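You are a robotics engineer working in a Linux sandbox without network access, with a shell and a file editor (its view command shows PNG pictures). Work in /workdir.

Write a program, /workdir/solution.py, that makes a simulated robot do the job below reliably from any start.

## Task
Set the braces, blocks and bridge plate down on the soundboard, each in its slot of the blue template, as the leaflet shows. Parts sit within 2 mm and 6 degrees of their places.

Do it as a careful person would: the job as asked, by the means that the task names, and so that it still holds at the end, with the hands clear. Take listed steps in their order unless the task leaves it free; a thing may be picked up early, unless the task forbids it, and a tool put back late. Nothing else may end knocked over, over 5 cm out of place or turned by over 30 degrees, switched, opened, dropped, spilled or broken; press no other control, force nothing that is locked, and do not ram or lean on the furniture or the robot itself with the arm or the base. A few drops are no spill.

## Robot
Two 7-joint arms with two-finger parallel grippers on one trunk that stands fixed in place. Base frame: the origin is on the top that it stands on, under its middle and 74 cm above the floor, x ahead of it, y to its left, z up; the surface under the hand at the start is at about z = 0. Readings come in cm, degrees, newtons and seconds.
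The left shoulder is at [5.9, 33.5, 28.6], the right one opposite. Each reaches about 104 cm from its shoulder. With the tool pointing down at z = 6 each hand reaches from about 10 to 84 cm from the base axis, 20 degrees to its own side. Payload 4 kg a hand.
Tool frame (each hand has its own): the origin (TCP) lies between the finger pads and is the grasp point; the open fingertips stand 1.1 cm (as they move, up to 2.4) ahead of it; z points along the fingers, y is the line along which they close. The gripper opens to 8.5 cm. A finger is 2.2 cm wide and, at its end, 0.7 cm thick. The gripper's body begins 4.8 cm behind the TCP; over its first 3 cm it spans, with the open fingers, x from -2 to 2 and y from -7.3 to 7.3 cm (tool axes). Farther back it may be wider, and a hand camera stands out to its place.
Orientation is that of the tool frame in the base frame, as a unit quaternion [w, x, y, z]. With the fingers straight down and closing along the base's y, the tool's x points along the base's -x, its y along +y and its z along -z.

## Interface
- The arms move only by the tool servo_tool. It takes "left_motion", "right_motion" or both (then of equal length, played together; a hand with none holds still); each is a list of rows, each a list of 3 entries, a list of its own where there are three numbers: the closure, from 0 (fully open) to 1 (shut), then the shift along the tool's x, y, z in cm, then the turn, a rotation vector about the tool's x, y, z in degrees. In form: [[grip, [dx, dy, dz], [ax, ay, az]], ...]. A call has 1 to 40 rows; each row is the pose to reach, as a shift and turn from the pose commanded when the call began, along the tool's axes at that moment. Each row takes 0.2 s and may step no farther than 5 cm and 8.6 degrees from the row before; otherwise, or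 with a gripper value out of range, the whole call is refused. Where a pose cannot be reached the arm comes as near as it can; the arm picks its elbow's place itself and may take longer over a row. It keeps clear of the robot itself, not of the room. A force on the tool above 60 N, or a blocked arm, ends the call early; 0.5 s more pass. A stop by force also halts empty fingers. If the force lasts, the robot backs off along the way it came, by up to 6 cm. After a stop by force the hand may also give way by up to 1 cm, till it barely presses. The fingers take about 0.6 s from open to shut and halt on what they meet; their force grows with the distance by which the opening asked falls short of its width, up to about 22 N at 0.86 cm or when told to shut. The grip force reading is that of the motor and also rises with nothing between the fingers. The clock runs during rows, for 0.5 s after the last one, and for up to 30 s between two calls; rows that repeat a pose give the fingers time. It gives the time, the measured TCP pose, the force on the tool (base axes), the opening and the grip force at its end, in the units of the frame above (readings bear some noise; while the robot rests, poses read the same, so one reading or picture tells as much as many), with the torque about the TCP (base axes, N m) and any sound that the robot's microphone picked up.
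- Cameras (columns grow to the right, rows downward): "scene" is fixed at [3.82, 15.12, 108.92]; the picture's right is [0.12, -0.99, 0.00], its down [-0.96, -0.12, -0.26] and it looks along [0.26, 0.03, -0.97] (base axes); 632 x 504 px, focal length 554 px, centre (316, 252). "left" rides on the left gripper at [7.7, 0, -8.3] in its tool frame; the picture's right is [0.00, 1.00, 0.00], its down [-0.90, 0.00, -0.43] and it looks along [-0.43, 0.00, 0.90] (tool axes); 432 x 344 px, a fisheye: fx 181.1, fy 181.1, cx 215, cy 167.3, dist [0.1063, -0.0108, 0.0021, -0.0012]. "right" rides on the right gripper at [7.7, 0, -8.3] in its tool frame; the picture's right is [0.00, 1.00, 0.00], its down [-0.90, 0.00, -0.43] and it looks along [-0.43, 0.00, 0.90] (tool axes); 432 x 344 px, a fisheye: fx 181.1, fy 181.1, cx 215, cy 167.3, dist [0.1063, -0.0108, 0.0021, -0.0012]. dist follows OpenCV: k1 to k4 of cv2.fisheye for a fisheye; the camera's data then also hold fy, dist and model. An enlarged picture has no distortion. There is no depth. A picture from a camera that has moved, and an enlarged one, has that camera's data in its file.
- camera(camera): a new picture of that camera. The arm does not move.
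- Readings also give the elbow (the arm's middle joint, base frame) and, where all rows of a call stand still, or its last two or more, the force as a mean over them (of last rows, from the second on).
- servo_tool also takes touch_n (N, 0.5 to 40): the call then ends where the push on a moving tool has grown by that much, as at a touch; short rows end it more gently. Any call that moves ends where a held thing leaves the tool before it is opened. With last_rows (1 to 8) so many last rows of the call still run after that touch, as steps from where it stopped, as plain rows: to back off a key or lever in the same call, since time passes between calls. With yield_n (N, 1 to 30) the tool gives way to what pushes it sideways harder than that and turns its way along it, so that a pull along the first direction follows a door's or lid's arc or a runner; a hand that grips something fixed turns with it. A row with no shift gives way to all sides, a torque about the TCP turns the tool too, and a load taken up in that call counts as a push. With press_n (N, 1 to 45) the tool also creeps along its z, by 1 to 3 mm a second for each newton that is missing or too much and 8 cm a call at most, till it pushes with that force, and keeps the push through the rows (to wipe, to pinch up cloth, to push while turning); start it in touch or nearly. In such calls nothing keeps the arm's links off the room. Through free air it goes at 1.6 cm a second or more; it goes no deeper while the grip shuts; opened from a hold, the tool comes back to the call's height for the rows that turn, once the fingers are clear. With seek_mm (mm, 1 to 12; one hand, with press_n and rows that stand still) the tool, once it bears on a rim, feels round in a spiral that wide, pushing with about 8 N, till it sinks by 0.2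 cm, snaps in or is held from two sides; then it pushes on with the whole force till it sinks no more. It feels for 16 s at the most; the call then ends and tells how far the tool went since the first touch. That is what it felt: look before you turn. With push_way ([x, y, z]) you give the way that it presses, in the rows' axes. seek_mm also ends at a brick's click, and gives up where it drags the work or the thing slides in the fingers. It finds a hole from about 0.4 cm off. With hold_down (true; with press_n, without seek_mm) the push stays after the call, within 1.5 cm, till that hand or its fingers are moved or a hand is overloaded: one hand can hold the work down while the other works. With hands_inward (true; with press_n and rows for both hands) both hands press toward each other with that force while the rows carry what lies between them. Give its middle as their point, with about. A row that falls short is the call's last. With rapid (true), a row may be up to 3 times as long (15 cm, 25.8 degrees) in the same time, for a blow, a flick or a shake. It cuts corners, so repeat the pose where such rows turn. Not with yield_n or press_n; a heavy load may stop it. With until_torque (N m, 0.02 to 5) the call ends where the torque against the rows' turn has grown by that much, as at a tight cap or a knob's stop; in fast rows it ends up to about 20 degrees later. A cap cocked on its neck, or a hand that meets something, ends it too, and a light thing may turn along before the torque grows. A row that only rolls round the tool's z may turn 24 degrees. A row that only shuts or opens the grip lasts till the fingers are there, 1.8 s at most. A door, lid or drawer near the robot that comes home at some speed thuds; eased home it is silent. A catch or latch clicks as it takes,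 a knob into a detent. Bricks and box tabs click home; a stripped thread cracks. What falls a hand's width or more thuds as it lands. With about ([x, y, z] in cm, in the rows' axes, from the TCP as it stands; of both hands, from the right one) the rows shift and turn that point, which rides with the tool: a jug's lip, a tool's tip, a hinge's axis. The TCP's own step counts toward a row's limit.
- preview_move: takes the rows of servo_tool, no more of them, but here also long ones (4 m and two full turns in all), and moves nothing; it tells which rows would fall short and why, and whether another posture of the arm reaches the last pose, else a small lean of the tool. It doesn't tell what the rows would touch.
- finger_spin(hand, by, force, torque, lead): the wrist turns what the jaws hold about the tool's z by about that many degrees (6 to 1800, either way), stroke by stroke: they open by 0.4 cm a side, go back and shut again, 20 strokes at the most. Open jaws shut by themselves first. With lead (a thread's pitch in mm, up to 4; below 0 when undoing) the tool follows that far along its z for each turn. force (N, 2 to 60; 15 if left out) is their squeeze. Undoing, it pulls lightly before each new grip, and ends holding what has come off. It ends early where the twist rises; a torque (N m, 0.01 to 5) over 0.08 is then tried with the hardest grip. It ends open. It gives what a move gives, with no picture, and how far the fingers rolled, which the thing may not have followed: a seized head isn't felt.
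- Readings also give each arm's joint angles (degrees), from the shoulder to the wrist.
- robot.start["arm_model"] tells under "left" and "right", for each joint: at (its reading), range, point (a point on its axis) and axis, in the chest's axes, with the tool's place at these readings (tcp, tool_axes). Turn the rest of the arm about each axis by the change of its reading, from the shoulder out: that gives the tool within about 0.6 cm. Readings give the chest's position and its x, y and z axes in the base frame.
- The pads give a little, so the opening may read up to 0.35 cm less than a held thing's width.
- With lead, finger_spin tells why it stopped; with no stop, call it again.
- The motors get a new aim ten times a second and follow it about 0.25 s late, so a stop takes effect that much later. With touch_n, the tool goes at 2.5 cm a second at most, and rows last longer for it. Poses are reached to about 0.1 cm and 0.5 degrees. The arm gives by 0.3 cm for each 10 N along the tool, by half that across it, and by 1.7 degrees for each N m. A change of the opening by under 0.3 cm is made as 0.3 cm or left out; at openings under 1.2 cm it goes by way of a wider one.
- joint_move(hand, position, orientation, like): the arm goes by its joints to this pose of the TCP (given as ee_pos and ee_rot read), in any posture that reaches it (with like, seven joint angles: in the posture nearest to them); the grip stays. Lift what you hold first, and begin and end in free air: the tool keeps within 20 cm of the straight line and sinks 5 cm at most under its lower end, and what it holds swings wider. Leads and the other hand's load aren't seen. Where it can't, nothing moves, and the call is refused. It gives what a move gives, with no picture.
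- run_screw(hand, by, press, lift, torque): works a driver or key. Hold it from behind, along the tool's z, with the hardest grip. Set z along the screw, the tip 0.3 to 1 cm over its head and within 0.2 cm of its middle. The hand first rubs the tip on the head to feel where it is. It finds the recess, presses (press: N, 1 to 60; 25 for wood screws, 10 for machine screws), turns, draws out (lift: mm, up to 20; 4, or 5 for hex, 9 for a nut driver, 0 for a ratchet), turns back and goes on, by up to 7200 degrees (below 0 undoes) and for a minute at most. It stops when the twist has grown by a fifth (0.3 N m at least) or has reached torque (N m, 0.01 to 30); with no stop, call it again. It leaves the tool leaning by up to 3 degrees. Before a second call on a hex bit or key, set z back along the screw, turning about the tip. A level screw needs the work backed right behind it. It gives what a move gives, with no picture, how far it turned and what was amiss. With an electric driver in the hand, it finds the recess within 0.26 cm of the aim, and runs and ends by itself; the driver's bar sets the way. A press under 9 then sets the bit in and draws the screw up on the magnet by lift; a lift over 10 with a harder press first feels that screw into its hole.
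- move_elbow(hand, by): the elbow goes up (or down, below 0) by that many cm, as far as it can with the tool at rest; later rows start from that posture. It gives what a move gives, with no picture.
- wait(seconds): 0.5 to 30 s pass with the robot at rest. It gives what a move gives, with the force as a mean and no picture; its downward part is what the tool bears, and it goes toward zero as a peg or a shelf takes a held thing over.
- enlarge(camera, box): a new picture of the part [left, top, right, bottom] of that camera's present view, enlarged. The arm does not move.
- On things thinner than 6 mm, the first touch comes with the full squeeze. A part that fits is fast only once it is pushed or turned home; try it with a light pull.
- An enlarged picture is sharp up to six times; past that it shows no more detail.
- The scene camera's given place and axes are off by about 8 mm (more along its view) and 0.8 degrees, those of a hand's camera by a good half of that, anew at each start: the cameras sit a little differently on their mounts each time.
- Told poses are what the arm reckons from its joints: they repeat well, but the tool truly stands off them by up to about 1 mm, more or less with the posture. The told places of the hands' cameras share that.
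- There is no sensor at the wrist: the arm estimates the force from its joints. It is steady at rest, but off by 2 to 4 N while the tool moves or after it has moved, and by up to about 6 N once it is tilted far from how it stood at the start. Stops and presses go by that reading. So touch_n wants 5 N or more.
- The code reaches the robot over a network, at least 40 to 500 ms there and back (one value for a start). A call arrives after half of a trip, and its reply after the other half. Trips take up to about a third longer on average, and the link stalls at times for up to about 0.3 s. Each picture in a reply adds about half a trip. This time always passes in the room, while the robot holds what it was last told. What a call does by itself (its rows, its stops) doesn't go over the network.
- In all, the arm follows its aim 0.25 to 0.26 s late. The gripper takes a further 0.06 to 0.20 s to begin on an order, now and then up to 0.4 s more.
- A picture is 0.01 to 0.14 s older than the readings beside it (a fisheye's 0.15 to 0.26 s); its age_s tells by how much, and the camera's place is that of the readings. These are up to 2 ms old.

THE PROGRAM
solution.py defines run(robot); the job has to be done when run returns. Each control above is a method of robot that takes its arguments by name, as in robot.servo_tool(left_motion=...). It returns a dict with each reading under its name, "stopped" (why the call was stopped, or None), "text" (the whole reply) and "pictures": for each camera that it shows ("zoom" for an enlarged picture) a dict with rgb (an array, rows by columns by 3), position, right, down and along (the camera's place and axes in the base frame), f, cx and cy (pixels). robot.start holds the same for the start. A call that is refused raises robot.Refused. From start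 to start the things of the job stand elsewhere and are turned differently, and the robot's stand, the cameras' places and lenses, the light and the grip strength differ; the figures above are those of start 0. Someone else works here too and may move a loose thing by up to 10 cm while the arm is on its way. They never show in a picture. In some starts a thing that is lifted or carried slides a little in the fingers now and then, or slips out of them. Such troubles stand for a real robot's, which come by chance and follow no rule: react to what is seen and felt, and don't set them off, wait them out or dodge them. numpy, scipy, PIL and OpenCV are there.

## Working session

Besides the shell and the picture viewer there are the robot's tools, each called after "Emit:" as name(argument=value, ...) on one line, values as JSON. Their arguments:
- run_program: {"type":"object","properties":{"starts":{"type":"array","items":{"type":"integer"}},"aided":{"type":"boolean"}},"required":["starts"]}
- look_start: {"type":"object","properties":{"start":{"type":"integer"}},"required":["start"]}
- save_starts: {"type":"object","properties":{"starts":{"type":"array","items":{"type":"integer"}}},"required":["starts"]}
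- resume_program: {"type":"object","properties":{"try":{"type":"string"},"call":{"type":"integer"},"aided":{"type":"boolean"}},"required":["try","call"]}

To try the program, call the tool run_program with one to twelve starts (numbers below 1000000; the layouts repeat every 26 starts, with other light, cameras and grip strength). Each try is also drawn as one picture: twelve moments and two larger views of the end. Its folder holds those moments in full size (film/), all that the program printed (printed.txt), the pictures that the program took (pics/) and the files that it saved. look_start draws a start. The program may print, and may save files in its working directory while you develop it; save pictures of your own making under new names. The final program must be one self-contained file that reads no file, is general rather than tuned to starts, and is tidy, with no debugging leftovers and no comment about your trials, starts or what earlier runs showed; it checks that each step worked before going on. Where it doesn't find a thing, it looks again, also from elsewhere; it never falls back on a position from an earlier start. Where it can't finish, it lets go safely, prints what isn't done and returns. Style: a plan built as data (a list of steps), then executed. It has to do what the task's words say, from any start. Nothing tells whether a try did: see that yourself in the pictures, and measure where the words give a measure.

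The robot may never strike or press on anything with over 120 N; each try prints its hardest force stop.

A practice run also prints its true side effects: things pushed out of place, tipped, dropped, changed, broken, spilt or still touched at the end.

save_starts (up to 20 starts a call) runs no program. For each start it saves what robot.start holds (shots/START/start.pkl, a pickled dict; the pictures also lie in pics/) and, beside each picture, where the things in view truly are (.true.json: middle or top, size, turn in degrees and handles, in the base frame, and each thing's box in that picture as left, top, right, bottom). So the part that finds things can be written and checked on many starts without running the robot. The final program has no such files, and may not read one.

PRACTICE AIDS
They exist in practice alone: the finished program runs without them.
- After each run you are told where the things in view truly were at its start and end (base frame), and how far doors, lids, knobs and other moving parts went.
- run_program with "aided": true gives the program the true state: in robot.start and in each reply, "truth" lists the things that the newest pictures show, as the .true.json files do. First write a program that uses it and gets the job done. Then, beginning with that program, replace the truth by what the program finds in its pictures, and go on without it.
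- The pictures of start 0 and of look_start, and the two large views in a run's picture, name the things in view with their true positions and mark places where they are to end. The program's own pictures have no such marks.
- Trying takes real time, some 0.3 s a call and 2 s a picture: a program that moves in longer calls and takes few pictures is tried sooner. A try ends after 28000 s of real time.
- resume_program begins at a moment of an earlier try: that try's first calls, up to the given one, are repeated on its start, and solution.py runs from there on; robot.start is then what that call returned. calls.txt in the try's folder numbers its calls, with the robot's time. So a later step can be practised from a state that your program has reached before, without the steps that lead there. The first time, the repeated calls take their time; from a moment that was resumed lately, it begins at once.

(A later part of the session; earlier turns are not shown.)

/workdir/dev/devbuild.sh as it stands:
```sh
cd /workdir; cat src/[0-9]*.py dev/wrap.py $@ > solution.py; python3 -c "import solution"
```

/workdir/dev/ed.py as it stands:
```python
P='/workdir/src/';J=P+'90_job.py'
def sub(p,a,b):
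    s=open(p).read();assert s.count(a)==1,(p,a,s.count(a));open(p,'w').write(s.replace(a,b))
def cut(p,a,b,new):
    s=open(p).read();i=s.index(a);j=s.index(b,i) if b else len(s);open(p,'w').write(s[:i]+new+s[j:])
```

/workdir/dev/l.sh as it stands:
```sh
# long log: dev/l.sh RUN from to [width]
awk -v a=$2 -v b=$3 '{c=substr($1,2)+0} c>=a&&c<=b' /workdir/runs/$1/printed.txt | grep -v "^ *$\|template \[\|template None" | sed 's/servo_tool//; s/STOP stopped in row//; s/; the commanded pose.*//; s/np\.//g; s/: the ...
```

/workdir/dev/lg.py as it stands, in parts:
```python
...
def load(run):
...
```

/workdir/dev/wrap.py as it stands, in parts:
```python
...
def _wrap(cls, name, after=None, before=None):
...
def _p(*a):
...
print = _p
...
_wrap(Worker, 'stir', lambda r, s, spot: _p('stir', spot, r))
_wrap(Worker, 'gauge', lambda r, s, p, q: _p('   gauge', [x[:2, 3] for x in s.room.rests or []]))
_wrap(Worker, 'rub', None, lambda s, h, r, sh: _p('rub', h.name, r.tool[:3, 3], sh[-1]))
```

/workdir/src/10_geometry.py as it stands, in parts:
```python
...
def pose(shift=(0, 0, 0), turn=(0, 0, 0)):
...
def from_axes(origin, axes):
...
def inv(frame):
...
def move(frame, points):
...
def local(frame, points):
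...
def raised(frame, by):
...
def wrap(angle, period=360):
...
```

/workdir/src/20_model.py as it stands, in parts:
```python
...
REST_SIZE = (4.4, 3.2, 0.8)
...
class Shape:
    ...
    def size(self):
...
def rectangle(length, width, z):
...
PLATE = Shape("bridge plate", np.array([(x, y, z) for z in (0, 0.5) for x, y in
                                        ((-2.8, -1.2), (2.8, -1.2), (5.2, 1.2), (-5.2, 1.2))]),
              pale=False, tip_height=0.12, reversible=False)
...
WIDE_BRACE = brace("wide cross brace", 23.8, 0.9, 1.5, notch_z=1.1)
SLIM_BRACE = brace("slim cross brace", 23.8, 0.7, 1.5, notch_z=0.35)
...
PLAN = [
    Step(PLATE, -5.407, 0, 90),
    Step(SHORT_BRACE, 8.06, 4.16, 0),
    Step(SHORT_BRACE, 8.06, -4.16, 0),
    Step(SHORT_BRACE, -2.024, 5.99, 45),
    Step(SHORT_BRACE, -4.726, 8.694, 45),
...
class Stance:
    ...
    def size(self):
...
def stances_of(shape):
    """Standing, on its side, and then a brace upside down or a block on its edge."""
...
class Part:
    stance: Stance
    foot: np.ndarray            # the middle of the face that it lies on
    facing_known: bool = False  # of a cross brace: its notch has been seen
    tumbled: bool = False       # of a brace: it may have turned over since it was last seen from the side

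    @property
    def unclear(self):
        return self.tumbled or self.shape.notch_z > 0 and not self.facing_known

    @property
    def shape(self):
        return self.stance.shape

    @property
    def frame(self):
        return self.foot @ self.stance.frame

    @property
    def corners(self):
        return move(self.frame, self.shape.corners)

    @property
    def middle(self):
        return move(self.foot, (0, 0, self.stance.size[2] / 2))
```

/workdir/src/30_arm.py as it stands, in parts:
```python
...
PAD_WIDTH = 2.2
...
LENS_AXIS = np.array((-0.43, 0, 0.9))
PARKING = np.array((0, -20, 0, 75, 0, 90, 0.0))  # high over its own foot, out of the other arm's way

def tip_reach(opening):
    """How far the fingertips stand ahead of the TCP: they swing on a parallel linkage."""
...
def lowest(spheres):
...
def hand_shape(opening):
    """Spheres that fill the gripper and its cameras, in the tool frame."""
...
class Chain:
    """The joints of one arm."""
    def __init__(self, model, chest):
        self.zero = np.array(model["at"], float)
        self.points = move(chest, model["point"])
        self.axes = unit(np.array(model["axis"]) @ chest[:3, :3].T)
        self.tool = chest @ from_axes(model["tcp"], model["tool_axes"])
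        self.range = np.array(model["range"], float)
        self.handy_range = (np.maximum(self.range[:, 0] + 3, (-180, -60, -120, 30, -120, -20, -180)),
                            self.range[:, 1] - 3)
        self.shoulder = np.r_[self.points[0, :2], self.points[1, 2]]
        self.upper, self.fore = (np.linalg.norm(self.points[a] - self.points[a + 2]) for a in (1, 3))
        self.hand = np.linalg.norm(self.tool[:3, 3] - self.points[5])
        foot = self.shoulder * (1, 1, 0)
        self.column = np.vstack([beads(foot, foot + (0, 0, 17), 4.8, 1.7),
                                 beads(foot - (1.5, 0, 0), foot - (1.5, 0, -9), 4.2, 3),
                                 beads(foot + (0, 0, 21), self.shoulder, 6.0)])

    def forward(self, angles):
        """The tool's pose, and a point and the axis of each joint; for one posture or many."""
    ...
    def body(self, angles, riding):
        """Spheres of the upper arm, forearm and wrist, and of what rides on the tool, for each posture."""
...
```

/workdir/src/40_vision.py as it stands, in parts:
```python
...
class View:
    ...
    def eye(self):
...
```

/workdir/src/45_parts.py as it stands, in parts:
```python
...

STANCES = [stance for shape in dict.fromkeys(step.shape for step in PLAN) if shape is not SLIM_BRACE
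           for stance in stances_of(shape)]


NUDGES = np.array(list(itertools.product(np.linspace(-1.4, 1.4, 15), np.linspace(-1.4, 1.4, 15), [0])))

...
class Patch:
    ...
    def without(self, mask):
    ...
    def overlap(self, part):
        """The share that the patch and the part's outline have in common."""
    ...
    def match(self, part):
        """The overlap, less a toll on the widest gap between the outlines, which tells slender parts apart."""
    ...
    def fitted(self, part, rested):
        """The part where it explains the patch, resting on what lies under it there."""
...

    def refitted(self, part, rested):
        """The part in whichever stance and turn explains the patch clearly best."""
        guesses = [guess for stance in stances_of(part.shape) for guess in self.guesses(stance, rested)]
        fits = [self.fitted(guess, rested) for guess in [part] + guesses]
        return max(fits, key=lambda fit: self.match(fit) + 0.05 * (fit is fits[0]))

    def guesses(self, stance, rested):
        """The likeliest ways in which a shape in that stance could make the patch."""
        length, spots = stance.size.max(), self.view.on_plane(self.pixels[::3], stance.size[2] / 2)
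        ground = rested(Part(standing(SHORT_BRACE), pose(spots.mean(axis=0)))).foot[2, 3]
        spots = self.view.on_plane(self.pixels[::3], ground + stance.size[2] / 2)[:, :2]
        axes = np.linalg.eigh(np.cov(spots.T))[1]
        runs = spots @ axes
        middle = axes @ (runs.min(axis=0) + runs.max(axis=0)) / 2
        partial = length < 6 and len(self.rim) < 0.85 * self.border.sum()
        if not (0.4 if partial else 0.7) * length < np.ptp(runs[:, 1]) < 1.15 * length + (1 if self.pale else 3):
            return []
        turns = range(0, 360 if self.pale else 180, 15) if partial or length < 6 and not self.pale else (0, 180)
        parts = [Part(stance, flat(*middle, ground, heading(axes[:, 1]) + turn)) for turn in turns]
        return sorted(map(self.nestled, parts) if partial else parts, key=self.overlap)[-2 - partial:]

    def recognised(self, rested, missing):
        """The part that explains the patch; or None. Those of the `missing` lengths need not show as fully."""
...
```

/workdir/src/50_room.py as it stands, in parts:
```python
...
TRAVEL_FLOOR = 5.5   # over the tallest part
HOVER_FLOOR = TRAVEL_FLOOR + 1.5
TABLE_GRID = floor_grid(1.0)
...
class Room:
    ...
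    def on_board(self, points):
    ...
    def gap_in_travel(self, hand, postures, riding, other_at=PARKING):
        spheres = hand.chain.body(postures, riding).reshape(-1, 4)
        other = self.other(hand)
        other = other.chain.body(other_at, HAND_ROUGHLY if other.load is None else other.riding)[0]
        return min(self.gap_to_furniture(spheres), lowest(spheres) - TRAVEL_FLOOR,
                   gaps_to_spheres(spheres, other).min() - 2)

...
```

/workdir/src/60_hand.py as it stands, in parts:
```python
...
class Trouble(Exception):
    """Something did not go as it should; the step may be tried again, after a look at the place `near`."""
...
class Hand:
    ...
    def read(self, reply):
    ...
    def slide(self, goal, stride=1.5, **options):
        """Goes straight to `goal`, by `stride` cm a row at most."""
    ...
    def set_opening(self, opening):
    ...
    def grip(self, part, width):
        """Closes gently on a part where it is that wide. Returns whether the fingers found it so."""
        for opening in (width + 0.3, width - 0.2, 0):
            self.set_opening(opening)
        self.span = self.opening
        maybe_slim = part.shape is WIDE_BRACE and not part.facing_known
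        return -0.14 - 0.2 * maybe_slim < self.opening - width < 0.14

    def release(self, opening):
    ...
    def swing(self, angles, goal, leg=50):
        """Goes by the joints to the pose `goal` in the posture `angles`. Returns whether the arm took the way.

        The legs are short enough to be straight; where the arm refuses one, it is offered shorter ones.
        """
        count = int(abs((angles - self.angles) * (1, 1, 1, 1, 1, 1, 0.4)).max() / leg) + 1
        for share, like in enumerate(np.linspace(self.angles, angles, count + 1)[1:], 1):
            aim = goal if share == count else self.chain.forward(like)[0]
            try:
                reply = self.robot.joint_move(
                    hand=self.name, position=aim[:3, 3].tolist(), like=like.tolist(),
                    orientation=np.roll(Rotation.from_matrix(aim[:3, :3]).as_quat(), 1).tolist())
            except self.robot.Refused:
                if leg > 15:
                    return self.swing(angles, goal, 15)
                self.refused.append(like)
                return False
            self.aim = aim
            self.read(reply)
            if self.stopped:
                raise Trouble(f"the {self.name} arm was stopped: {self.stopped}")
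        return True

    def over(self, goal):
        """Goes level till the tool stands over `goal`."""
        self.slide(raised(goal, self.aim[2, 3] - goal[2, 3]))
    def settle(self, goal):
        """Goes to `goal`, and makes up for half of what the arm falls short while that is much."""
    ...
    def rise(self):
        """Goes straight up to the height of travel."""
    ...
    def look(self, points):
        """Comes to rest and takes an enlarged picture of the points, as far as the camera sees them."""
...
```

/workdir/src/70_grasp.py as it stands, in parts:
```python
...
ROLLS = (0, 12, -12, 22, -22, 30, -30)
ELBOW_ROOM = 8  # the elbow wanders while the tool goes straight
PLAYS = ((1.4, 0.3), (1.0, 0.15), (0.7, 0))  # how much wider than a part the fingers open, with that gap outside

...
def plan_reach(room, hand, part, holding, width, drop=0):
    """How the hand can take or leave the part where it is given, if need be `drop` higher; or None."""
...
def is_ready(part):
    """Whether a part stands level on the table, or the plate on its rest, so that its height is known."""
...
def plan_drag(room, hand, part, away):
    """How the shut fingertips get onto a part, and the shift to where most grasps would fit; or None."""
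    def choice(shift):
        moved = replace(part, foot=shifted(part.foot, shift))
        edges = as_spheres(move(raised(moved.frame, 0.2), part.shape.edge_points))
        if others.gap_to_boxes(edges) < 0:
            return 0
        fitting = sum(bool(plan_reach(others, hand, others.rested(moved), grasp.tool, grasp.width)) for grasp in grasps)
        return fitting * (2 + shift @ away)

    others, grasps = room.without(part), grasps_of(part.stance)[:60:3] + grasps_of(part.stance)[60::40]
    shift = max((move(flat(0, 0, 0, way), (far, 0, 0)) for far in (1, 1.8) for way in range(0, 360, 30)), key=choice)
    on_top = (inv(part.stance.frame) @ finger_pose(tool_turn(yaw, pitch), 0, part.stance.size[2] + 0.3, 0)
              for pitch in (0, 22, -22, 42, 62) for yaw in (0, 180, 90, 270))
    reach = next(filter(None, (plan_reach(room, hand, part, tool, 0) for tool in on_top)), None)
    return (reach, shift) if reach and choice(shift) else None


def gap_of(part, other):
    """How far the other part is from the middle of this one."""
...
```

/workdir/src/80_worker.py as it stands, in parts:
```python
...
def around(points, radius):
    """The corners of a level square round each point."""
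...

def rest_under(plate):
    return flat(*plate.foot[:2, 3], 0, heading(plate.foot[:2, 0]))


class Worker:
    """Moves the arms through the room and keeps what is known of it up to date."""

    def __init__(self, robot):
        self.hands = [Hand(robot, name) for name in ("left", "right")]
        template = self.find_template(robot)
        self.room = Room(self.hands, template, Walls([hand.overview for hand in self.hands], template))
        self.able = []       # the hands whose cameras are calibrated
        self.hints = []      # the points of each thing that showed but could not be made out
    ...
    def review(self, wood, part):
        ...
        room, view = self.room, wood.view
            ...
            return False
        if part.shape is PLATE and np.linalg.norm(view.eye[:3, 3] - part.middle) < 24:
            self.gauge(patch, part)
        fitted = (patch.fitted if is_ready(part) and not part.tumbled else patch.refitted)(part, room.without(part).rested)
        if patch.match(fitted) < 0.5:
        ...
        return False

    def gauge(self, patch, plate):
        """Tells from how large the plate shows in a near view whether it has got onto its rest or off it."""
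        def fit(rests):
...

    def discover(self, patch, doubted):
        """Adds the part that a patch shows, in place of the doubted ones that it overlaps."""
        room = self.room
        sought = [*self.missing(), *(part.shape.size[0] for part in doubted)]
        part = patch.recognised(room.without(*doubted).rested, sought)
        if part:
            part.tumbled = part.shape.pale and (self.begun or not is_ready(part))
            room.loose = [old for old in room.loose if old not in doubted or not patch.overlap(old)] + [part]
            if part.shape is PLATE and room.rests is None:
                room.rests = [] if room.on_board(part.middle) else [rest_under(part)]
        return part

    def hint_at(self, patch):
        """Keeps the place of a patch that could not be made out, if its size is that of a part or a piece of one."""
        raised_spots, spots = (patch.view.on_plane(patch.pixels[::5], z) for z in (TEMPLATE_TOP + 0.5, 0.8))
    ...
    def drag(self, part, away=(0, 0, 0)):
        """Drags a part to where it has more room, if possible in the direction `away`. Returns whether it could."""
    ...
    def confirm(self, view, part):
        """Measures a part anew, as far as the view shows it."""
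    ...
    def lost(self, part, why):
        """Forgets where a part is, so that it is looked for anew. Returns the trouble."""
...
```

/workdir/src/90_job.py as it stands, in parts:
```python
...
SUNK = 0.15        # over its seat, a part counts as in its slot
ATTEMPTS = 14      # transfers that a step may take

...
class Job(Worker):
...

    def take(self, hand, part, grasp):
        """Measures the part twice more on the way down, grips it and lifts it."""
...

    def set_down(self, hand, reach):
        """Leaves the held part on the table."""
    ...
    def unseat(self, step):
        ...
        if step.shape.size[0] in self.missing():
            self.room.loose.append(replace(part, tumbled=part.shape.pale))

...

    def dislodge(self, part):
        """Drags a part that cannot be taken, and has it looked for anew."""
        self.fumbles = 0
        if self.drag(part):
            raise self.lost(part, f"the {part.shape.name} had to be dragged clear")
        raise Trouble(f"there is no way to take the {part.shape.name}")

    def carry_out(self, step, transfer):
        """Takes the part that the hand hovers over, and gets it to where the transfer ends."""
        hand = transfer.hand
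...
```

View /workdir/runs/033_start21/film.png

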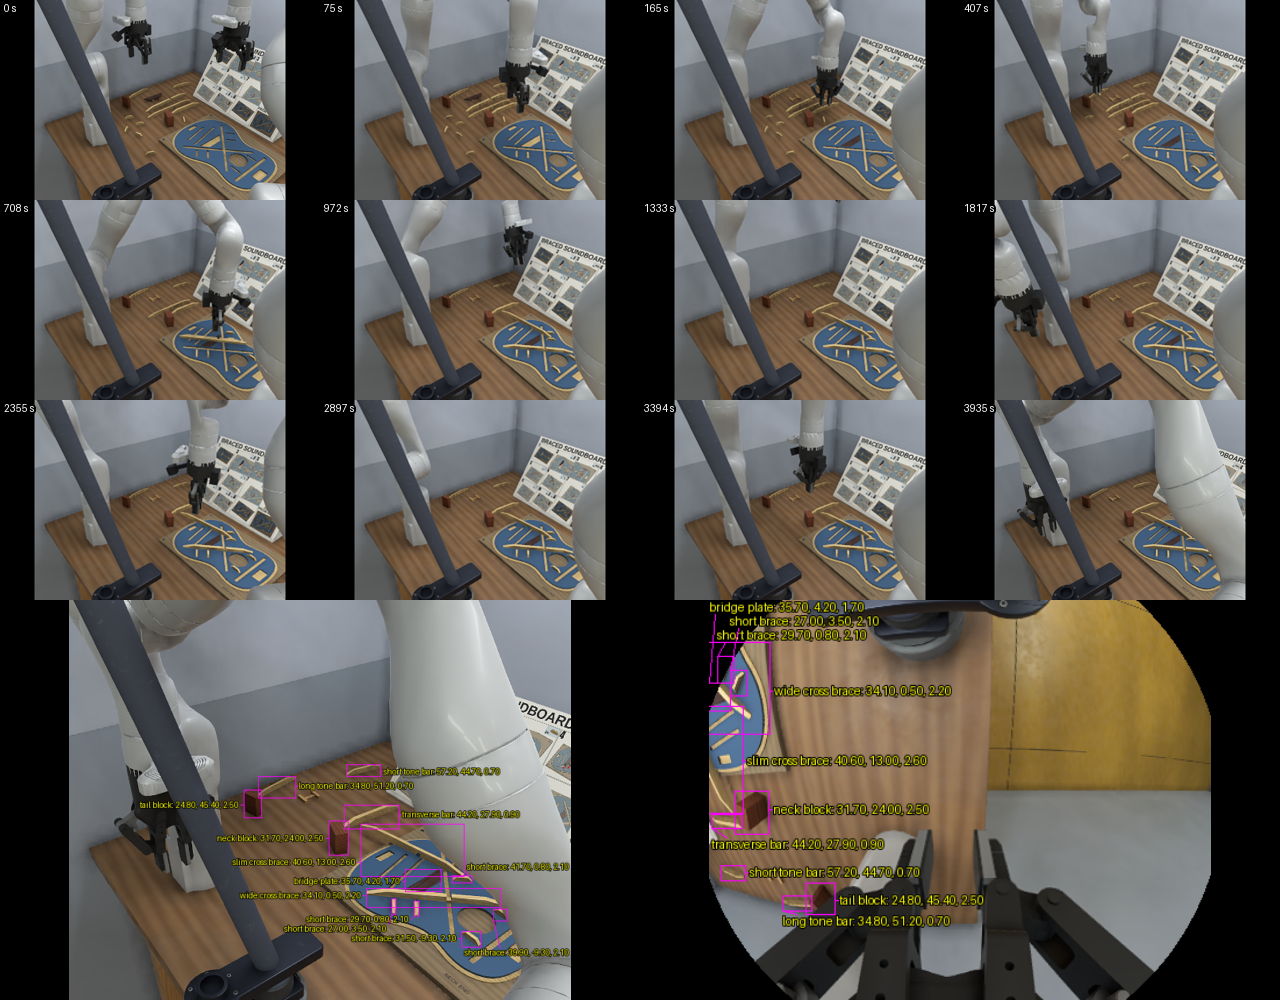

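```bash
cd /workdir; sh dev/l.sh 033_start21 690 830 150 | grep -v "template\|again" | head -40; python3 dev/tr.py 033_start21 slim; python3 dev/lg.py 033_start21 4 0.75 765-815
```

```text
[690 501s]    examined [44.65  7.73] 8 [23.8]
[694 504s]    examined [64.87 41.07] 8 [23.8]
[698 507s]    examined [62.65  7.71] 8 [23.8]
[701 509s]    examined [ 58.11 -12.24] 8 [23.8]
[705 512s]    examined [70.42 36.33] 8 [23.8]
[712 517s]    examined [ 38.77 -23.78] 8 [23.8]
[720 523s]    examined [39.18 20.51] 8 [23.8]
[726 528s]    examined [ 44.65 -23.81] 8 [23.8]
[729 530s]    examined [ 44.63 -10.27] 8 [23.8]
[733 533s]    examined [62.67 25.71] 8 [23.8]
[739 538s]    examined [ 28.43 -25.57] 8 [23.8]
[743 542s]    examined [57.73 34.2 ] 8 [23.8]
[746 544s]    examined [44.67 25.73] 8 [23.8]
[750 547s]    examined [ 26.63 -10.25] 8 [23.8]
[755 551s]    examined [42.95  1.21] 8 [23.8]
[761 557s]    examined [ 37.7  -29.38] 8 [23.8]
[766 561s]    examined [ 43.93 -29.46] 8 [23.8]
[770 564s]    examined [44.69 43.73] 8 [23.8]
[777 570s]    examined [ 23.55 -27.32] 8 [23.8]
[780 572s]    discovered short brace [41.56  7.8   1.85] -81.0 0.94
[780 572s]    examined [26.65  7.75] 8 [23.8]
[783 575s]    examined [ 57.86 -11.62] 8 [23.8]
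[783 575s]    examined [63.06 34.7 ] 8 [23.8]
[788 579s]    examined [ 29.72 -30.57] 8 [23.8]
[793 584s]    examined [ 47.95 -32.48] 8 [23.8]
[798 588s]    examined [67.27 52.23] 8 [23.8]
[803 592s]    examined [8.65 7.77] 8 [23.8]
[807 596s]    examined [26.69 43.75] 8 [23.8]
[810 598s]    examined [26.67 25.75] 8 [23.8]
[815 602s]    examined [61.07 39.98] 8 [23.8]
[820 606s]    examined [-7.56 13.65] 8 [23.8]
[824 609s]    examined [ 8.67 25.77] 8 [23.8]
[830 614s]    examined [ 35.68 -34.99] 8 [23.8]
7 slim cros [38.8, 31.9, 0.8] -1.0 tilt 0 [0.0, 1.5]
536 slim cros [41.2, 13.3, 2.6] -83.0 tilt 0 [1.9, 3.4]
622 slim cros [41.3, 11.8, 2.6] -81.0 tilt 0 [1.9, 3.4]
650 slim cros [40.6, 13.0, 2.6] -80.0 tilt 0 [1.9, 3.4]
```

View /tmp/a.png

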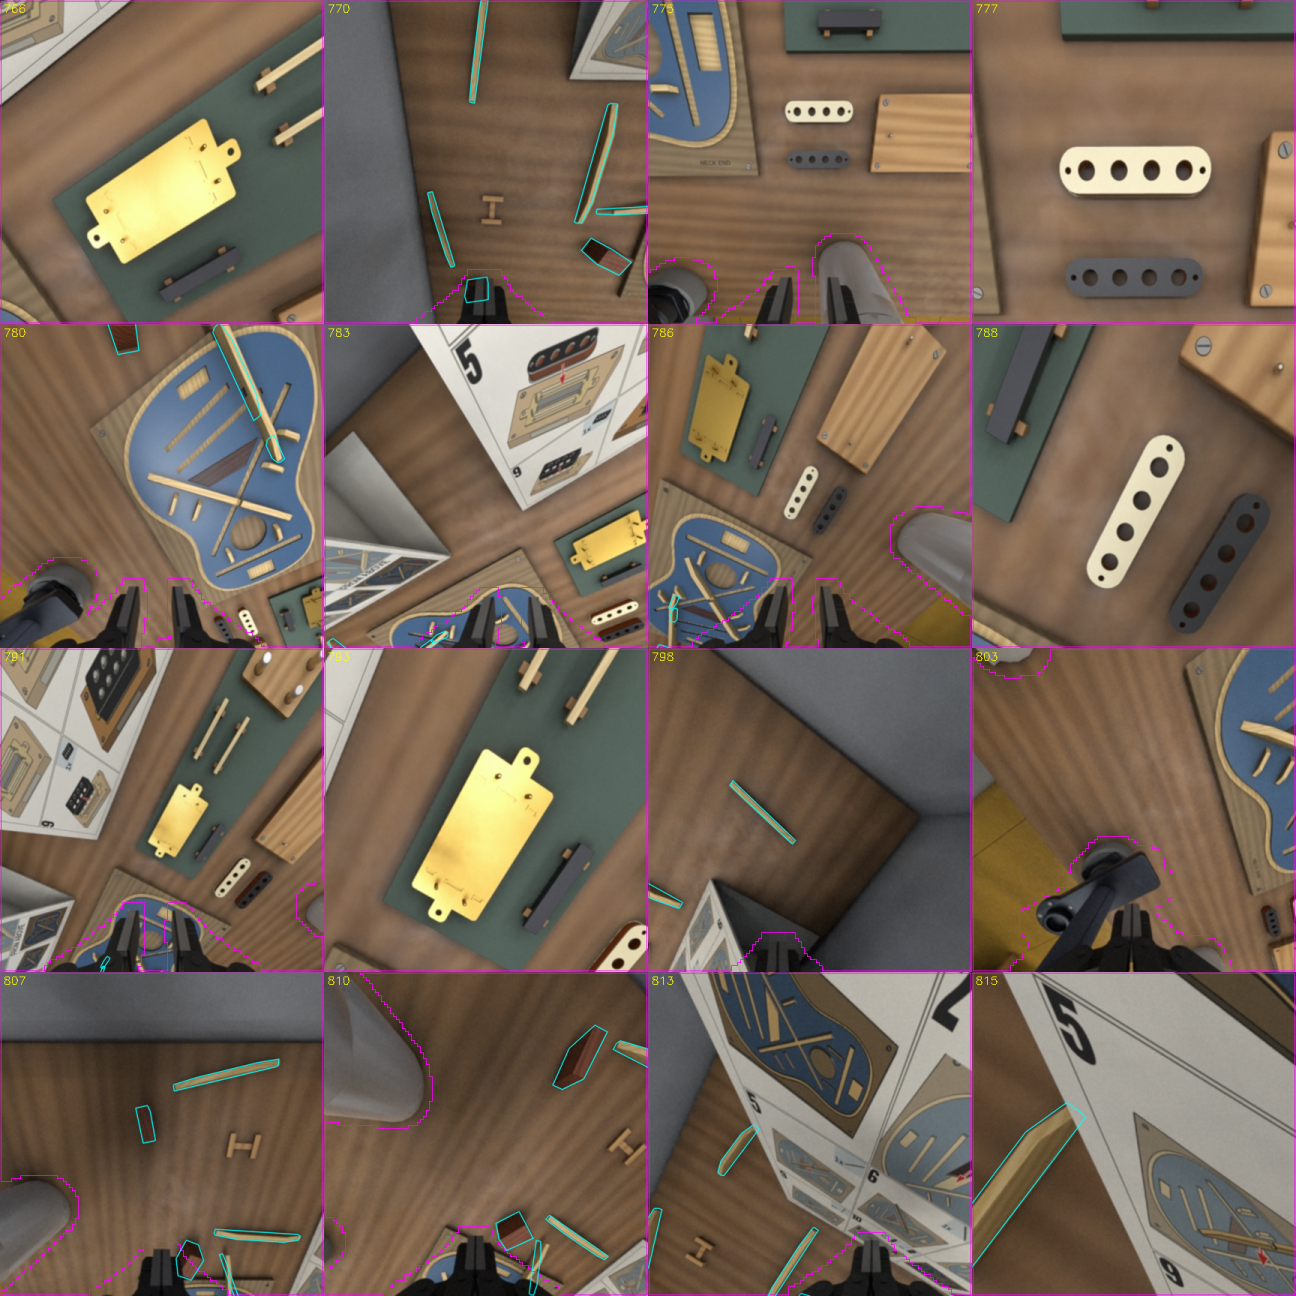

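```bash
cd /workdir; sh dev/l.sh 033_start21 515 690 130 | grep -v "template\|again\|STEP" | head -70; python3 dev/lg.py 033_start21 4 0.75 536-575
```

```text
[530 369s]    took w=0.68
[531 371s] BENCH DROP slim cross brace [41.17 14.48 10.1 ]
[533 372s]    near [40.79 10.53 10.1 ]
[533 372s] Trouble: the slim cross brace slipped out of the fingers.
[536 374s]    overview ?+++++?+
[540 377s]    overview +?++++++
[543 379s]    discovered wide cross brace [41.23 13.34  1.85] 97.3 0.79
[543 379s]    examined [40.79 10.53] 6 []
[545 382s] take wide cross brace [41.23 13.34  1.85] 97.3 left cost 0.0 lean [0. 0.] x -0.0 open 2.3
[547 383s]    near [41.12 13.55  2.6 ]
[547 383s] Trouble: the wide cross brace is not where it was.
[550 387s] take wide cross brace FALLEN2 [41.12 13.55  1.85] 97.2 left cost 0.8 lean [-0.  0.] x 1.5 open 2.3
[552 388s]    near [41.12 13.55  2.6 ]
[552 388s] Trouble: the wide cross brace does not look as it did.
[555 390s]    discovered long tone bar FALLEN2 [41.74  8.54  1.85] 97.0 0.88
[557 391s]    examined [41.12 13.55] 6 [23.8]
[562 394s]    examined [40.17 21.26] 6 [23.8]
[567 397s]    discovered short tone bar [39.7  20.88  0.75] 99.8 0.79
[567 397s]    examined [41.12 13.55] 7 [23.8]
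[570 398s]    examined [44.65  7.73] 7 [23.8]
[573 400s]    examined [44.67 25.73] 7 [23.8]
[576 402s]    examined [40.23 21.1 ] 7 [23.8]
[579 403s]    examined [26.65  7.75] 7 [23.8]
[583 408s]    discovered short tone bar [41.31 11.15  1.85] 97.0 0.69
[585 410s]    examined [41.88 14.65] 6 [23.8]
[585 411s] rub left [34.24 15.99  5.18] [-1.8  0.   0. ]
[592 418s] stir [41.88 14.65  2.35] True
[595 420s]    discovered short brace FALLEN2 [42.41  3.56  1.85] -81.7 0.89
[597 422s]    discovered short tone bar [40.24 20.74  0.77] 97.3 0.77
[597 422s]    examined [41.88 14.65] 8 [23.8]
[600 424s]    examined [35.38 14.42] 8 [23.8]
[603 426s]    examined [41.88 14.65] 8 [23.8]
[606 428s]    examined [35.38 14.42] 8 [23.8]
[609 430s]    examined [57.73 34.2 ] 8 [23.8]
[612 432s]    examined [41.88 14.65] 8 [23.8]
[612 434s] rub left [41.2  13.6   6.58] [-0.  -1.8  0. ]
[619 442s] stir [41.88 14.65  2.35] True
[624 445s]    examined [41.88 14.65] 8 [23.8]
[629 448s]    examined [42.61  1.74] 8 [23.8]
[632 450s]    examined [41.88 14.65] 8 [23.8]
[637 453s]    examined [42.61  1.74] 8 [23.8]
[640 455s]    examined [41.88 14.65] 8 [23.8]
[640 456s] rub left [40.73 13.29  7.33] [-0.9   1.56  0.  ]
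[647 463s] stir [41.88 14.65  2.35] True
[650 465s]    examined [41.88 14.65] 8 [23.8]
[653 467s]    examined [41.88 14.65] 8 [23.8]
[656 469s]    examined [41.88 14.65] 8 [23.8]
[656 469s] stir [41.88 14.65  2.35] False
[659 471s]    examined [65.92 34.  ] 8 [23.8]
[663 474s]    examined [26.67 25.75] 8 [23.8]
[668 478s]    examined [ 62.85 -14.01] 8 [23.8]
[672 481s]    examined [35.38 14.42] 8 [23.8]
[672 483s] rub left [36.26 14.32  5.18] [ 1.56 -0.9   0.  ]
[678 490s] stir [35.38 14.42  2.35] True
[681 492s]    examined [35.38 14.42] 8 [23.8]
[684 494s]    examined [35.38 14.42] 8 [23.8]
[687 498s]    examined [35.38 14.42] 8 [23.8]
[690 501s]    examined [44.65  7.73] 8 [23.8]
```

View /tmp/a.png

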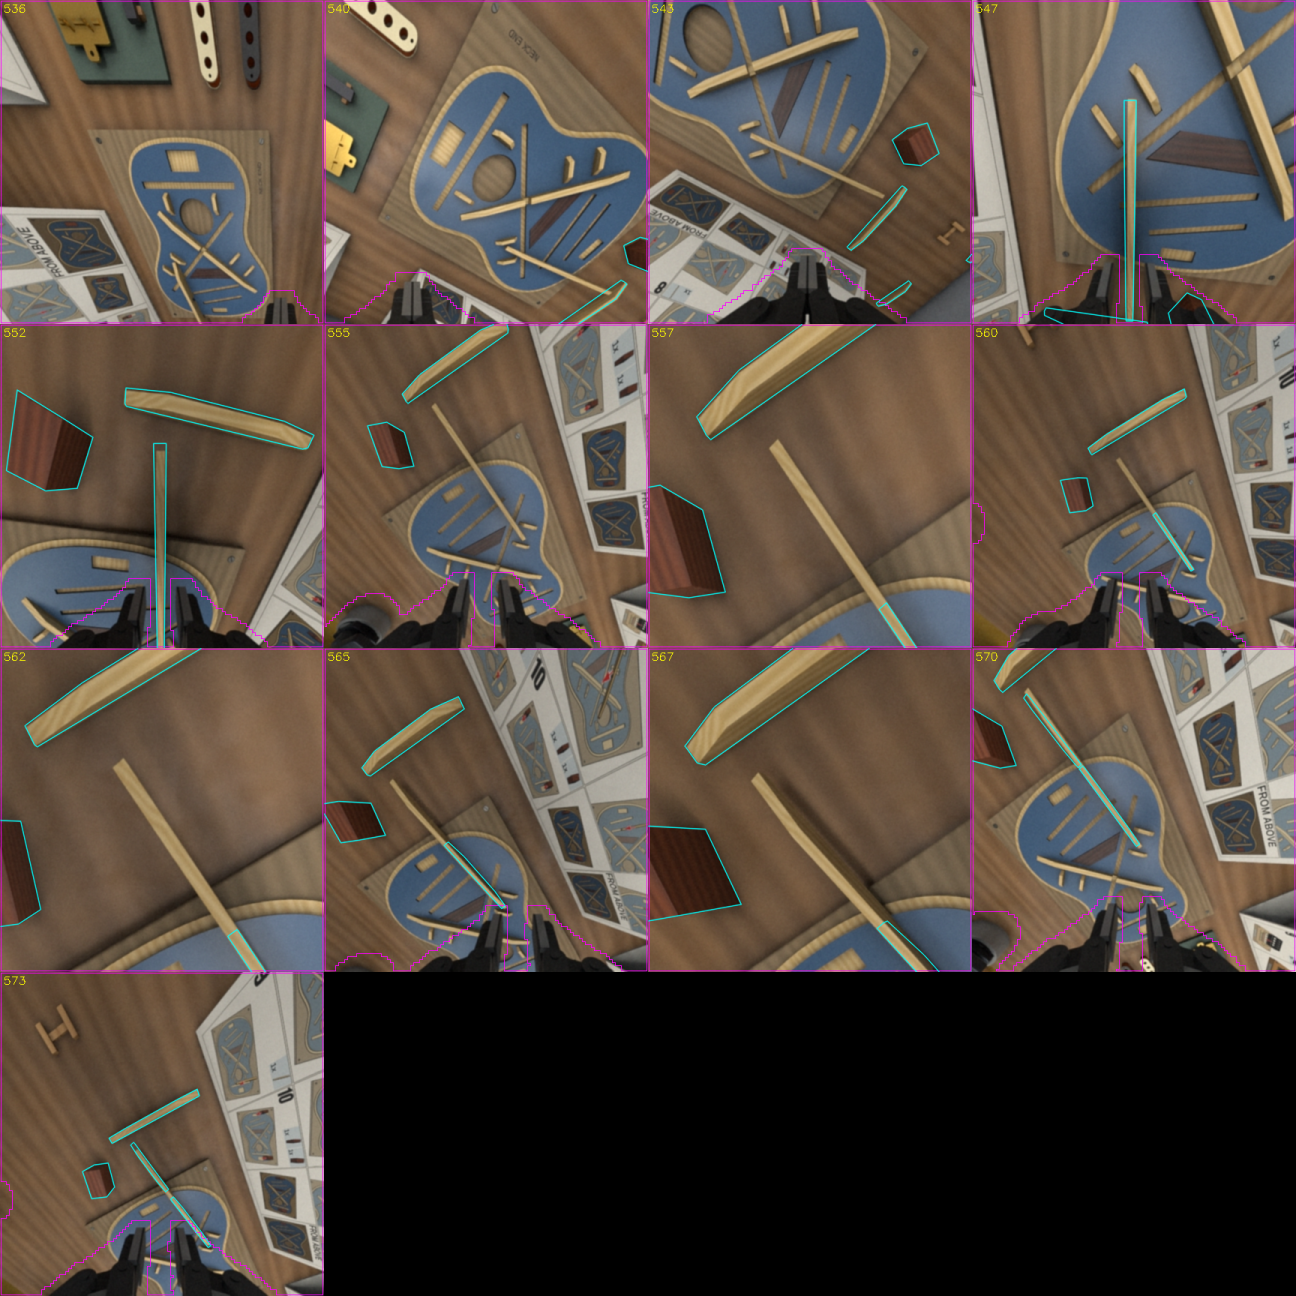

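```bash
cd /workdir; cat > /tmp/t2.py <<'EOF'
exec(open('/workdir/dev/offline.py').read())
import os
for d in sorted(glob.glob('/workdir/runs/02[56]*')+glob.glob('/workdir/runs/03[123]*')):
    if not os.path.exists(d+'/ang.pkl'): continue
    A=pickle.load(open(d+'/ang.pkl','rb'));first,_=pickle.load(open(d+'/snaps.pkl','rb'))
    C={n:Chain(first['arm_model'][n],from_axes(first['chest position'],first['chest axes'])) for n in('left','right')}
    M=[(a[0],a[4],np.array(a[3]),np.array(a[2][a[4]+'_joint angles'])) for a in A if a[1]=='joint_move' and not a[2]['stopped']]
    L=np.array([m[2] for m in M]);dev=np.array([abs(m[2]-m[3]).max() for m in M]);T=np.array([C[m[1]].forward(m[2])[0] for m in M])
    print(d[14:],len(M),'zmax %.0f'%T[:,2,3].max(),'n>70:',(T[:,2,3]>70).sum(),'tilt>80:',(T[:,2,2]>-0.17).sum(),'dev>10:',(dev>10).sum(),'max %.0f'%dev.max(),L.min(0)[:6].round(),L.max(0)[:6].round())
print(C['left'].range.T, C['left'].forward(PARKING)[0][:3,3])
EOF
timeout 300 python3 /tmp/t2.py
```

```text
031_start17 216 zmax 61 n>70: 0 tilt>80: 0 dev>10: 1 max 14 [-79. -36. -35.  20. -74.  27.] [148.  67.  36. 142.  28.  99.]
031_start18 311 zmax 61 n>70: 0 tilt>80: 0 dev>10: 18 max 65 [-167.  -29.  -26.   18.  -26.   -5.] [172.  68.  30. 142.  26. 114.]
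031_start19 54 zmax 61 n>70: 0 tilt>80: 0 dev>10: 0 max 8 [-47. -20. -36.  59. -21.  27.] [ 68.  45.  30. 137.   1.  90.]
031_start20 108 zmax 61 n>70: 0 tilt>80: 0 dev>10: 0 max 7 [ -4. -20.  -3.  34. -25.  27.] [ 85.  56.  30. 140.  40.  90.]
032_start17 408 zmax 61 n>70: 0 tilt>80: 0 dev>10: 1 max 14 [-79. -41. -35.  41. -90.  21.] [156.  63.  36. 142.  44.  90.]
032_start18 128 zmax 61 n>70: 0 tilt>80: 0 dev>10: 0 max 9 [-41. -29. -30.  56. -39.  27.] [ 82.  52.  30. 137.  27.  91.]
032_start19 227 zmax 61 n>70: 0 tilt>80: 0 dev>10: 1 max 17 [-47. -23. -36.  17. -75. -39.] [111.  68.  30. 141.  76. 100.]
032_start21 309 zmax 61 n>70: 0 tilt>80: 0 dev>10: 0 max 7 [-42. -20. -73.  35. -88.  21.] [ 79.  57.  30. 142.  46.  90.]
033_start17 40 zmax 61 n>70: 0 tilt>80: 0 dev>10: 0 max 7 [-79. -36. -35.  75. -23.  31.] [ 63.  39.  30. 138.   1.  90.]
033_start18 324 zmax 61 n>70: 0 tilt>80: 0 dev>10: 0 max 9 [-41. -29. -24.  38. -88.  -5.] [103.  66.  60. 140.  40.  98.]
033_start19 54 zmax 61 n>70: 0 tilt>80: 0 dev>10: 0 max 8 [-47. -20. -36.  59.  -9.  -4.] [ 68.  45.   2. 138.  81.  90.]
033_start21 902 zmax 121 n>70: 34 tilt>80: 23 dev>10: 37 max 51 [-172.  -55.  -84.   20. -111.  -32.] [167.  64.  91. 142.  56. 114.]
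[[-175. -126. -175.    2. -175. -117. -175.]
 [ 175.  126.  175.  145.  175.  117.  175.]] [35.1 32.9 60.8]
```

```bash
cd /workdir; cat > /tmp/e2.py <<'EOF'
exec(open('/workdir/dev/ed.py').read())
import glob
F=lambda n:glob.glob(f'/workdir/src/{n}_*')[0]
W='/workdir/dev/wrap.py'
# feel instead of gauge
sub(F(80),'''        if part.shape is PLATE and np.linalg.norm(view.eye[:3, 3] - part.middle) < 24:
            self.gauge(patch, part)
''','')
cut(F(80),'    def gauge(','    def discover(','')
cut(F(80),'def rest_under(','class Worker','')
sub(F(80),'''                room.rests = [] if room.on_board(part.middle) else [rest_under(part)]''','''                room.rests = [] if room.on_board(part.middle) else [raised(part.foot, -REST_SIZE[2])]''')
sub(W,"""_wrap(Worker, 'gauge', lambda r, s, p, q: _p('   gauge', [x[:2, 3] for x in s.room.rests or []]))""","""_wrap(Job, 'feel', lambda r, s, h, p, q: _p('   felt %.2f' % r))""")
cut(J,'    def take(','    def set_down(','''    def feel(self, hand, part, reach):
        """Touches a thin part with the shut fingertips. Returns how much higher it lies than was thought."""
        def height(tool):
            """Of the shut fingertips over the part."""
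            tips = local(part.foot, move(tool, rectangle(PAD_WIDTH, 1.4, tip_reach(0))))
            return tips[:, 2].min() - part.stance.size[2]

        above = hand.aim
        hand.set_opening(0)
        hand.slide(raised(above, -height(above) - 1.1), stride=0.15, touch_n=5)
        touched, higher = hand.stopped, height(hand.tool)
        hand.slide(above)
        hand.set_opening(reach.opening)
        if not touched:
            raise self.lost(part, f"the {part.shape.name} is not to be felt")
        return higher

    def take(self, hand, part, grasp):
        """Measures the part twice more on the way down, grips it and lifts it."""
        higher = 0
        for height in (2.5, 0):
            self.confirm(self.look(hand, around(part.corners, 4)), part)
            reach = plan_reach(self.room, hand, part, grasp.tool, grasp.width)
            if reach is None:
                raise Trouble(f"there is no room for the fingers at the {part.shape.name}")
            if abs(reach.opening - hand.asked) > 0.1:
                hand.set_opening(reach.opening)
            hand.over(reach.tool)
            if not hand.slide(raised(reach.tool, height + higher), touch_n=7):
                raise self.lost(part, f"the fingers met something at the {part.shape.name}")
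            if height and part.stance.size[2] < THIN:
                higher = self.feel(hand, part, reach)
        hand.settle(raised(reach.tool, higher))
        fits = hand.grip(part, grasp.width)
        if not fits and (is_ready(part) or part.shape is PLATE or hand.opening < 0.4):
            hand.release(reach.opening)
            raise self.lost(part, f"the fingers missed the {part.shape.name}")
        self.room.loose.remove(part)
        miss = (inv(raised(part.frame, higher) @ grasp.tool) @ hand.tool)[:3, 3]
        hand.load, hand.held = part, inv(grasp.holding @ pose(miss * (1, 0, 1)))
        self.fumbles, self.unsure = 0, True
        hand.rise()
        if not fits:
            raise Trouble(f"the {part.shape.name} is held askew")

''')
sub(J,'''ATTEMPTS = 14 ''','''THIN = 0.75        # a lower part leaves the fingers so little hold that its height has to be felt
ATTEMPTS = 14 ''')
# tumbled
sub(F(20),'''    tumbled: bool = False       # of a brace: it may have turned over since it was last seen from the side

    @property
    def unclear(self):
        return self.tumbled or self.shape.notch_z > 0 and not self.facing_known
''','''    tumbled: bool = False       # it may have fallen, so its stance is not taken for granted

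    @property
    def unclear(self):
        """Whether it has to be seen from the side before it goes into a slot."""
        return self.shape.pale and self.tumbled or self.shape.notch_z > 0 and not self.facing_known
''')
sub(J,'replace(part, tumbled=part.shape.pale)','replace(part, tumbled=True)')
cut(F(80),'    def discover(','    def hint_at(','''    def discover(self, patch, doubted):
        """Adds the part that a patch shows, in place of the doubted ones that it overlaps."""
        room, missing = self.room, self.missing()
        sought = [*missing, *(part.shape.size[0] for part in doubted)]
        part = patch.recognised(room.without(*doubted).rested, sought)
        if part is None or missing and part.shape.size[0] not in sought:  # it may be a piece of a missing one
            return None
        part.tumbled = self.begun or not is_ready(part)
        room.loose = [old for old in room.loose if old not in doubted or not patch.overlap(old)] + [part]
        if part.shape is PLATE and room.rests is None:
            room.rests = [] if room.on_board(part.middle) else [raised(part.foot, -REST_SIZE[2])]
        return part

''')
# both cross braces
sub(F(45),'''STANCES = [stance for shape in dict.fromkeys(step.shape for step in PLAN) if shape is not SLIM_BRACE
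           for stance in stances_of(shape)]


''','''STANCES = [stance for shape in dict.fromkeys(step.shape for step in PLAN) for stance in stances_of(shape)]
''')
sub(F(60),'''        maybe_slim = part.shape is WIDE_BRACE and not part.facing_known
        return -0.14 - 0.2 * maybe_slim < self.opening - width < 0.14
''','''        either = part.shape.notch_z > 0 and not part.facing_known  # of the two cross braces
        return abs(self.opening - width) < 0.14 + 0.2 * either
''')
cut(F(45),'    def refitted(','    def guesses(','''    def refitted(self, part, rested):
        """The part as it was, or in another stance or turn if all of it shows and that explains the patch clearly better."""
        kept = self.fitted(part, rested)
        fits = [self.fitted(guess, rested) for stance in stances_of(part.shape) for guess in self.guesses(stance, rested)]
        return max([kept] + list(filter(self.takes_in, fits)),
                   key=lambda fit: self.match(fit) + 0.05 * (fit is kept) - 0.07 * (fit.stance.falls > 1 > part.stance.falls))

''')
# dragging
sub(F(70),'''for far in (1, 1.8) for way in range(0, 360, 30)), key=choice)''','''for far in (1, 1.8, 3) for way in range(0, 360, 30)),
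                key=choice)''')
sub(F(70),'fitting * (2 + shift @ away)','fitting * (3 + shift @ away) / (10 + np.linalg.norm(shift))')
cut(J,'    def dislodge(','    def carry_out(','''    def dislodge(self, part):
        """Drags a part that cannot be taken, or else one that hems it in, and has that looked for anew."""
        self.fumbles = 0
        for other in sorted(self.room.loose, key=lambda other: gap_of(part, other)):
            if gap_of(part, other) < 3 and self.drag(other):
                raise self.lost(other, f"the {other.shape.name} had to be dragged clear")
        raise Trouble(f"there is no way to take the {part.shape.name}")

''')
# tame routes
sub(F(30),'(-180, -60, -120, 30, -120, -20, -180)','(-180, -45, -120, 30, -120, -20, -180)')
sub(F(50),'''HOVER_FLOOR =''','''TRAVEL_ROOF = 92     # nothing is known of the room above
HOVER_FLOOR =''')
sub(F(50),'''lowest(spheres) - TRAVEL_FLOOR,
''','''lowest(spheres) - TRAVEL_FLOOR, TRAVEL_ROOF - spheres[:, 2].max(),
''')
sub(F(60),'''                raise Trouble(f"the {self.name} arm was stopped: {self.stopped}")
''','''                raise Trouble(f"the {self.name} arm was stopped: {self.stopped}")
            if np.linalg.norm(np.subtract(*self.chain.forward([self.angles, like])[1][:, 3])) > ELBOW_ROOM:
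                self.refused.append(like)
                return False
''')
sub(F(70),'''ELBOW_ROOM = 8  # the elbow wanders while the tool goes straight
''','')
sub(F(30),'''PARKING =''','''ELBOW_ROOM = 8  # so far the elbow may wander from where it is meant to be
PARKING =''')
EOF
python3 /tmp/e2.py && sh dev/devbuild.sh dev/bench.py && cat > /tmp/t2.py <<'EOF'
exec(open('/workdir/dev/offline.py').read())
import os
for d in sorted(glob.glob('/workdir/runs/03[123]*')):
    if not os.path.exists(d+'/ang.pkl'): continue
    A=pickle.load(open(d+'/ang.pkl','rb'));first,_=pickle.load(open(d+'/snaps.pkl','rb'))
    C={n:Chain(first['arm_model'][n],from_axes(first['chest position'],first['chest axes'])) for n in('left','right')}
    M=[(a[0],a[4],np.array(a[3]),np.array(a[2][a[4]+'_joint angles'])) for a in A if a[1]=='joint_move' and not a[2]['stopped']]
    e=np.array([np.linalg.norm(np.subtract(*C[m[1]].forward([m[2],m[3]])[1][:,3])) for m in M])
    z=np.array([C[m[1]].body(m[2],hand_shape(8.5))[0][:,2].max() for m in M])
    print(d[14:],np.sort(e)[-4:],np.sort(z)[-3:],np.median(z), (z>91).sum())
EOF
timeout 300 python3 /tmp/t2.py; V=1 RUNS="016 017 025 026" timeout 500 python3 dev/t_rec.py | cut -c1-260 | grep "wrong"
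```

```text
031_start17 [0.8 0.9 1.  1.4] [86.2 86.2 86.2] 65.77495014014004 0
031_start18 [1.3 1.3 1.5 1.6] [86.2 86.2 86.2] 69.8562929395209 0
031_start19 [0.7 0.7 0.7 0.8] [86.2 86.2 86.2] 67.53752639178961 0
031_start20 [0.7 0.8 1.  1. ] [86.1 86.1 86.1] 67.5137519556501 0
032_start17 [1.  1.  1.1 1.1] [86.2 86.2 86.2] 68.0653135315376 0
032_start18 [0.8 0.8 0.8 0.9] [86.2 86.2 86.2] 68.30378745641424 0
032_start19 [1.1 1.2 1.3 1.5] [86.2 86.2 86.2] 67.062792892395 0
032_start21 [0.8 0.8 0.9 0.9] [86.1 86.1 86.1] 67.41321018666885 0
033_start17 [0.4 0.4 0.7 0.8] [86.2 86.2 86.2] 67.97756991202768 0
033_start18 [0.8 0.8 0.9 1. ] [86.2 86.2 86.2] 66.99080882494289 0
033_start19 [0.6 0.6 0.6 1. ] [86.2 86.2 86.2] 67.3656520562997 0
033_start21 [ 3.4  5.6 10.7 17.6] [123.  123.2 123.6] 69.76376791826218 28
016_start0 {'ok': 94, 'wrong': 5, 'miss': 9} 0.10 [(34, 'slim cross brace', '', [47.0, 33.0], 'slim cross brace', np.float64(0.1)), (37, 'slim cross brace', '', [47.0, 33.0], 'slim cross brace', np.float64(0.1)), (46, 'slim cross brace', '', [47.0, 33.0], 'sli
016_start3 {'ok': 81, 'wrong': 5, 'miss': 9} 0.15 [(35, 'slim cross brace', '', [40.0, 23.0], 'slim cross brace', np.float64(0.0)), (44, 'slim cross brace', '', [40.0, 23.0], 'slim cross brace', np.float64(0.1)), (53, 'slim cross brace', '', [40.0, 23.0], 'sli
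016_start4 {'ok': 45, 'wrong': 4, 'miss': 3} 0.15 [(41, 'slim cross brace', '', [41.0, 63.0], 'slim cross brace', np.float64(0.3)), (297, 'slim cross brace', '', [42.0, 63.0], 'slim cross brace', np.float64(0.1)), (337, 'slim cross brace', '', [42.0, 63.0], 's
017_start15 {'ok': 77, 'miss': 5, 'wrong': 2} 0.15 [(59, 'slim cross brace', '', [40.0, 33.0], 'slim cross brace', np.float64(0.2)), (62, 'slim cross brace', '', [40.0, 33.0], 'slim cross brace', np.float64(0.2))] 
017_start6 {'ok': 49, 'miss': 5, 'wrong': 3} 0.12 [(35, 'slim cross brace', '', [37.0, 24.0], 'slim cross brace', np.float64(0.1)), (41, 'slim cross brace', '', [37.0, 24.0], 'slim cross brace', np.float64(0.1)), (307, 'slim cross brace', '', [37.0, 24.0], 'sl
017_start7 {'ok': 45, 'miss': 4, 'wrong': 6} 0.10 [(38, 'slim cross brace', '', [41.0, 26.0], 'wide cross brace', np.float64(0.2)), (38, 'slim cross brace', '', [42.0, 22.0], 'slim cross brace', np.float64(0.2)), (175, 'short brace', '', [45.0, -4.0], 'transve
017_start8 {'ok': 70, 'miss': 8, 'wrong': 5} 0.09 [(37, 'slim cross brace', '', [41.0, 37.0], 'wide cross brace', np.float64(0.1)), (37, 'slim cross brace', '', [40.0, 33.0], 'slim cross brace', np.float64(0.2)), (46, 'slim cross brace', '', [40.0, 33.0], 'sli
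017_start9 {'ok': 51, 'wrong': 5, 'miss': 4} 0.13 [(36, 'slim cross brace', '', [40.0, 24.0], 'slim cross brace', np.float64(0.1)), (39, 'slim cross brace', '', [39.0, 24.0], 'slim cross brace', np.float64(0.1)), (350, 'slim cross brace', '', [39.0, 24.0], 'sl
025_start15 {'ok': 76, 'miss': 6, 'wrong': 4} 0.13 [(53, 'slim cross brace', '', [40.0, 33.0], 'slim cross brace', np.float64(0.1)), (62, 'slim cross brace', '', [40.0, 33.0], 'slim cross brace', np.float64(0.1)), (69, 'slim cross brace', '', [40.0, 33.0], 'sl
025_start3 {'ok': 74, 'wrong': 3, 'miss': 4} 0.17 [(35, 'slim cross brace', '', [40.0, 23.0], 'slim cross brace', np.float64(0.1)), (41, 'slim cross brace', '', [40.0, 23.0], 'slim cross brace', np.float64(0.1)), (44, 'slim cross brace', '', [40.0, 23.0], 'sli
025_start7 {'ok': 41, 'wrong': 2, 'miss': 2} 0.10 [(274, 'slim cross brace', '', [42.0, 22.0], 'slim cross brace', np.float64(0.1)), (311, 'slim cross brace', '', [42.0, 22.0], 'slim cross brace', np.float64(0.1))] 
026_start10 {'ok': 64, 'wrong': 8, 'miss': 7} 0.14 [(8, 'slim cross brace', '', [40.0, 10.0], 'slim cross brace', np.float64(0.1)), (35, 'slim cross brace', '', [40.0, 9.0], 'slim cross brace', np.float64(0.3)), (38, 'slim cross brace', 'F', [40.0, 27.0], 'wid
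026_start11 {'ok': 48, 'wrong': 3, 'miss': 4} 0.11 [(35, 'slim cross brace', '', [39.0, 23.0], 'slim cross brace', np.float64(0.1)), (38, 'slim cross brace', '', [39.0, 23.0], 'slim cross brace', np.float64(0.3)), (321, 'slim cross brace', '', [39.0, 23.0], 's
026_start12 {'ok': 44, 'wrong': 5, 'miss': 3} 0.14 [(37, 'slim cross brace', '', [45.0, 38.0], 'slim cross brace', np.float64(0.0)), (37, 'slim cross brace', '', [37.0, 26.0], 'wide cross brace', np.float64(0.1)), (304, 'slim cross brace', '', [45.0, 38.0], 's
026_start13 {'ok': 79, 'wrong': 3, 'miss': 3} 0.10 [(41, 'slim cross brace', '', [40.0, 23.0], 'slim cross brace', np.float64(0.1)), (49, 'slim cross brace', '', [40.0, 23.0], 'slim cross brace', np.float64(0.0)), (288, 'slim cross brace', '', [40.0, 23.0], 's
026_start14 {'ok': 57, 'miss': 14, 'wrong': 3} 0.11 [(35, 'slim cross brace', '', [35.0, 36.0], 'slim cross brace', np.float64(0.1)), (48, 'slim cross brace', '', [36.0, 36.0], 'slim cross brace', np.float64(0.2)), (336, 'slim cross brace', '', [35.0, 36.0], '
026_start16 {'ok': 59, 'wrong': 6, 'miss': 2} 0.15 [(41, 'slim cross brace', '', [38.0, 23.0], 'slim cross brace', np.float64(0.1)), (104, 'short brace', 'F', [35.0, -18.0], 'short brace', np.float64(28.2)), (108, 'short brace', 'F', [35.0, -18.0], 'short brac
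{'ok': 1215, 'wrong': 72, 'miss': 95}
```

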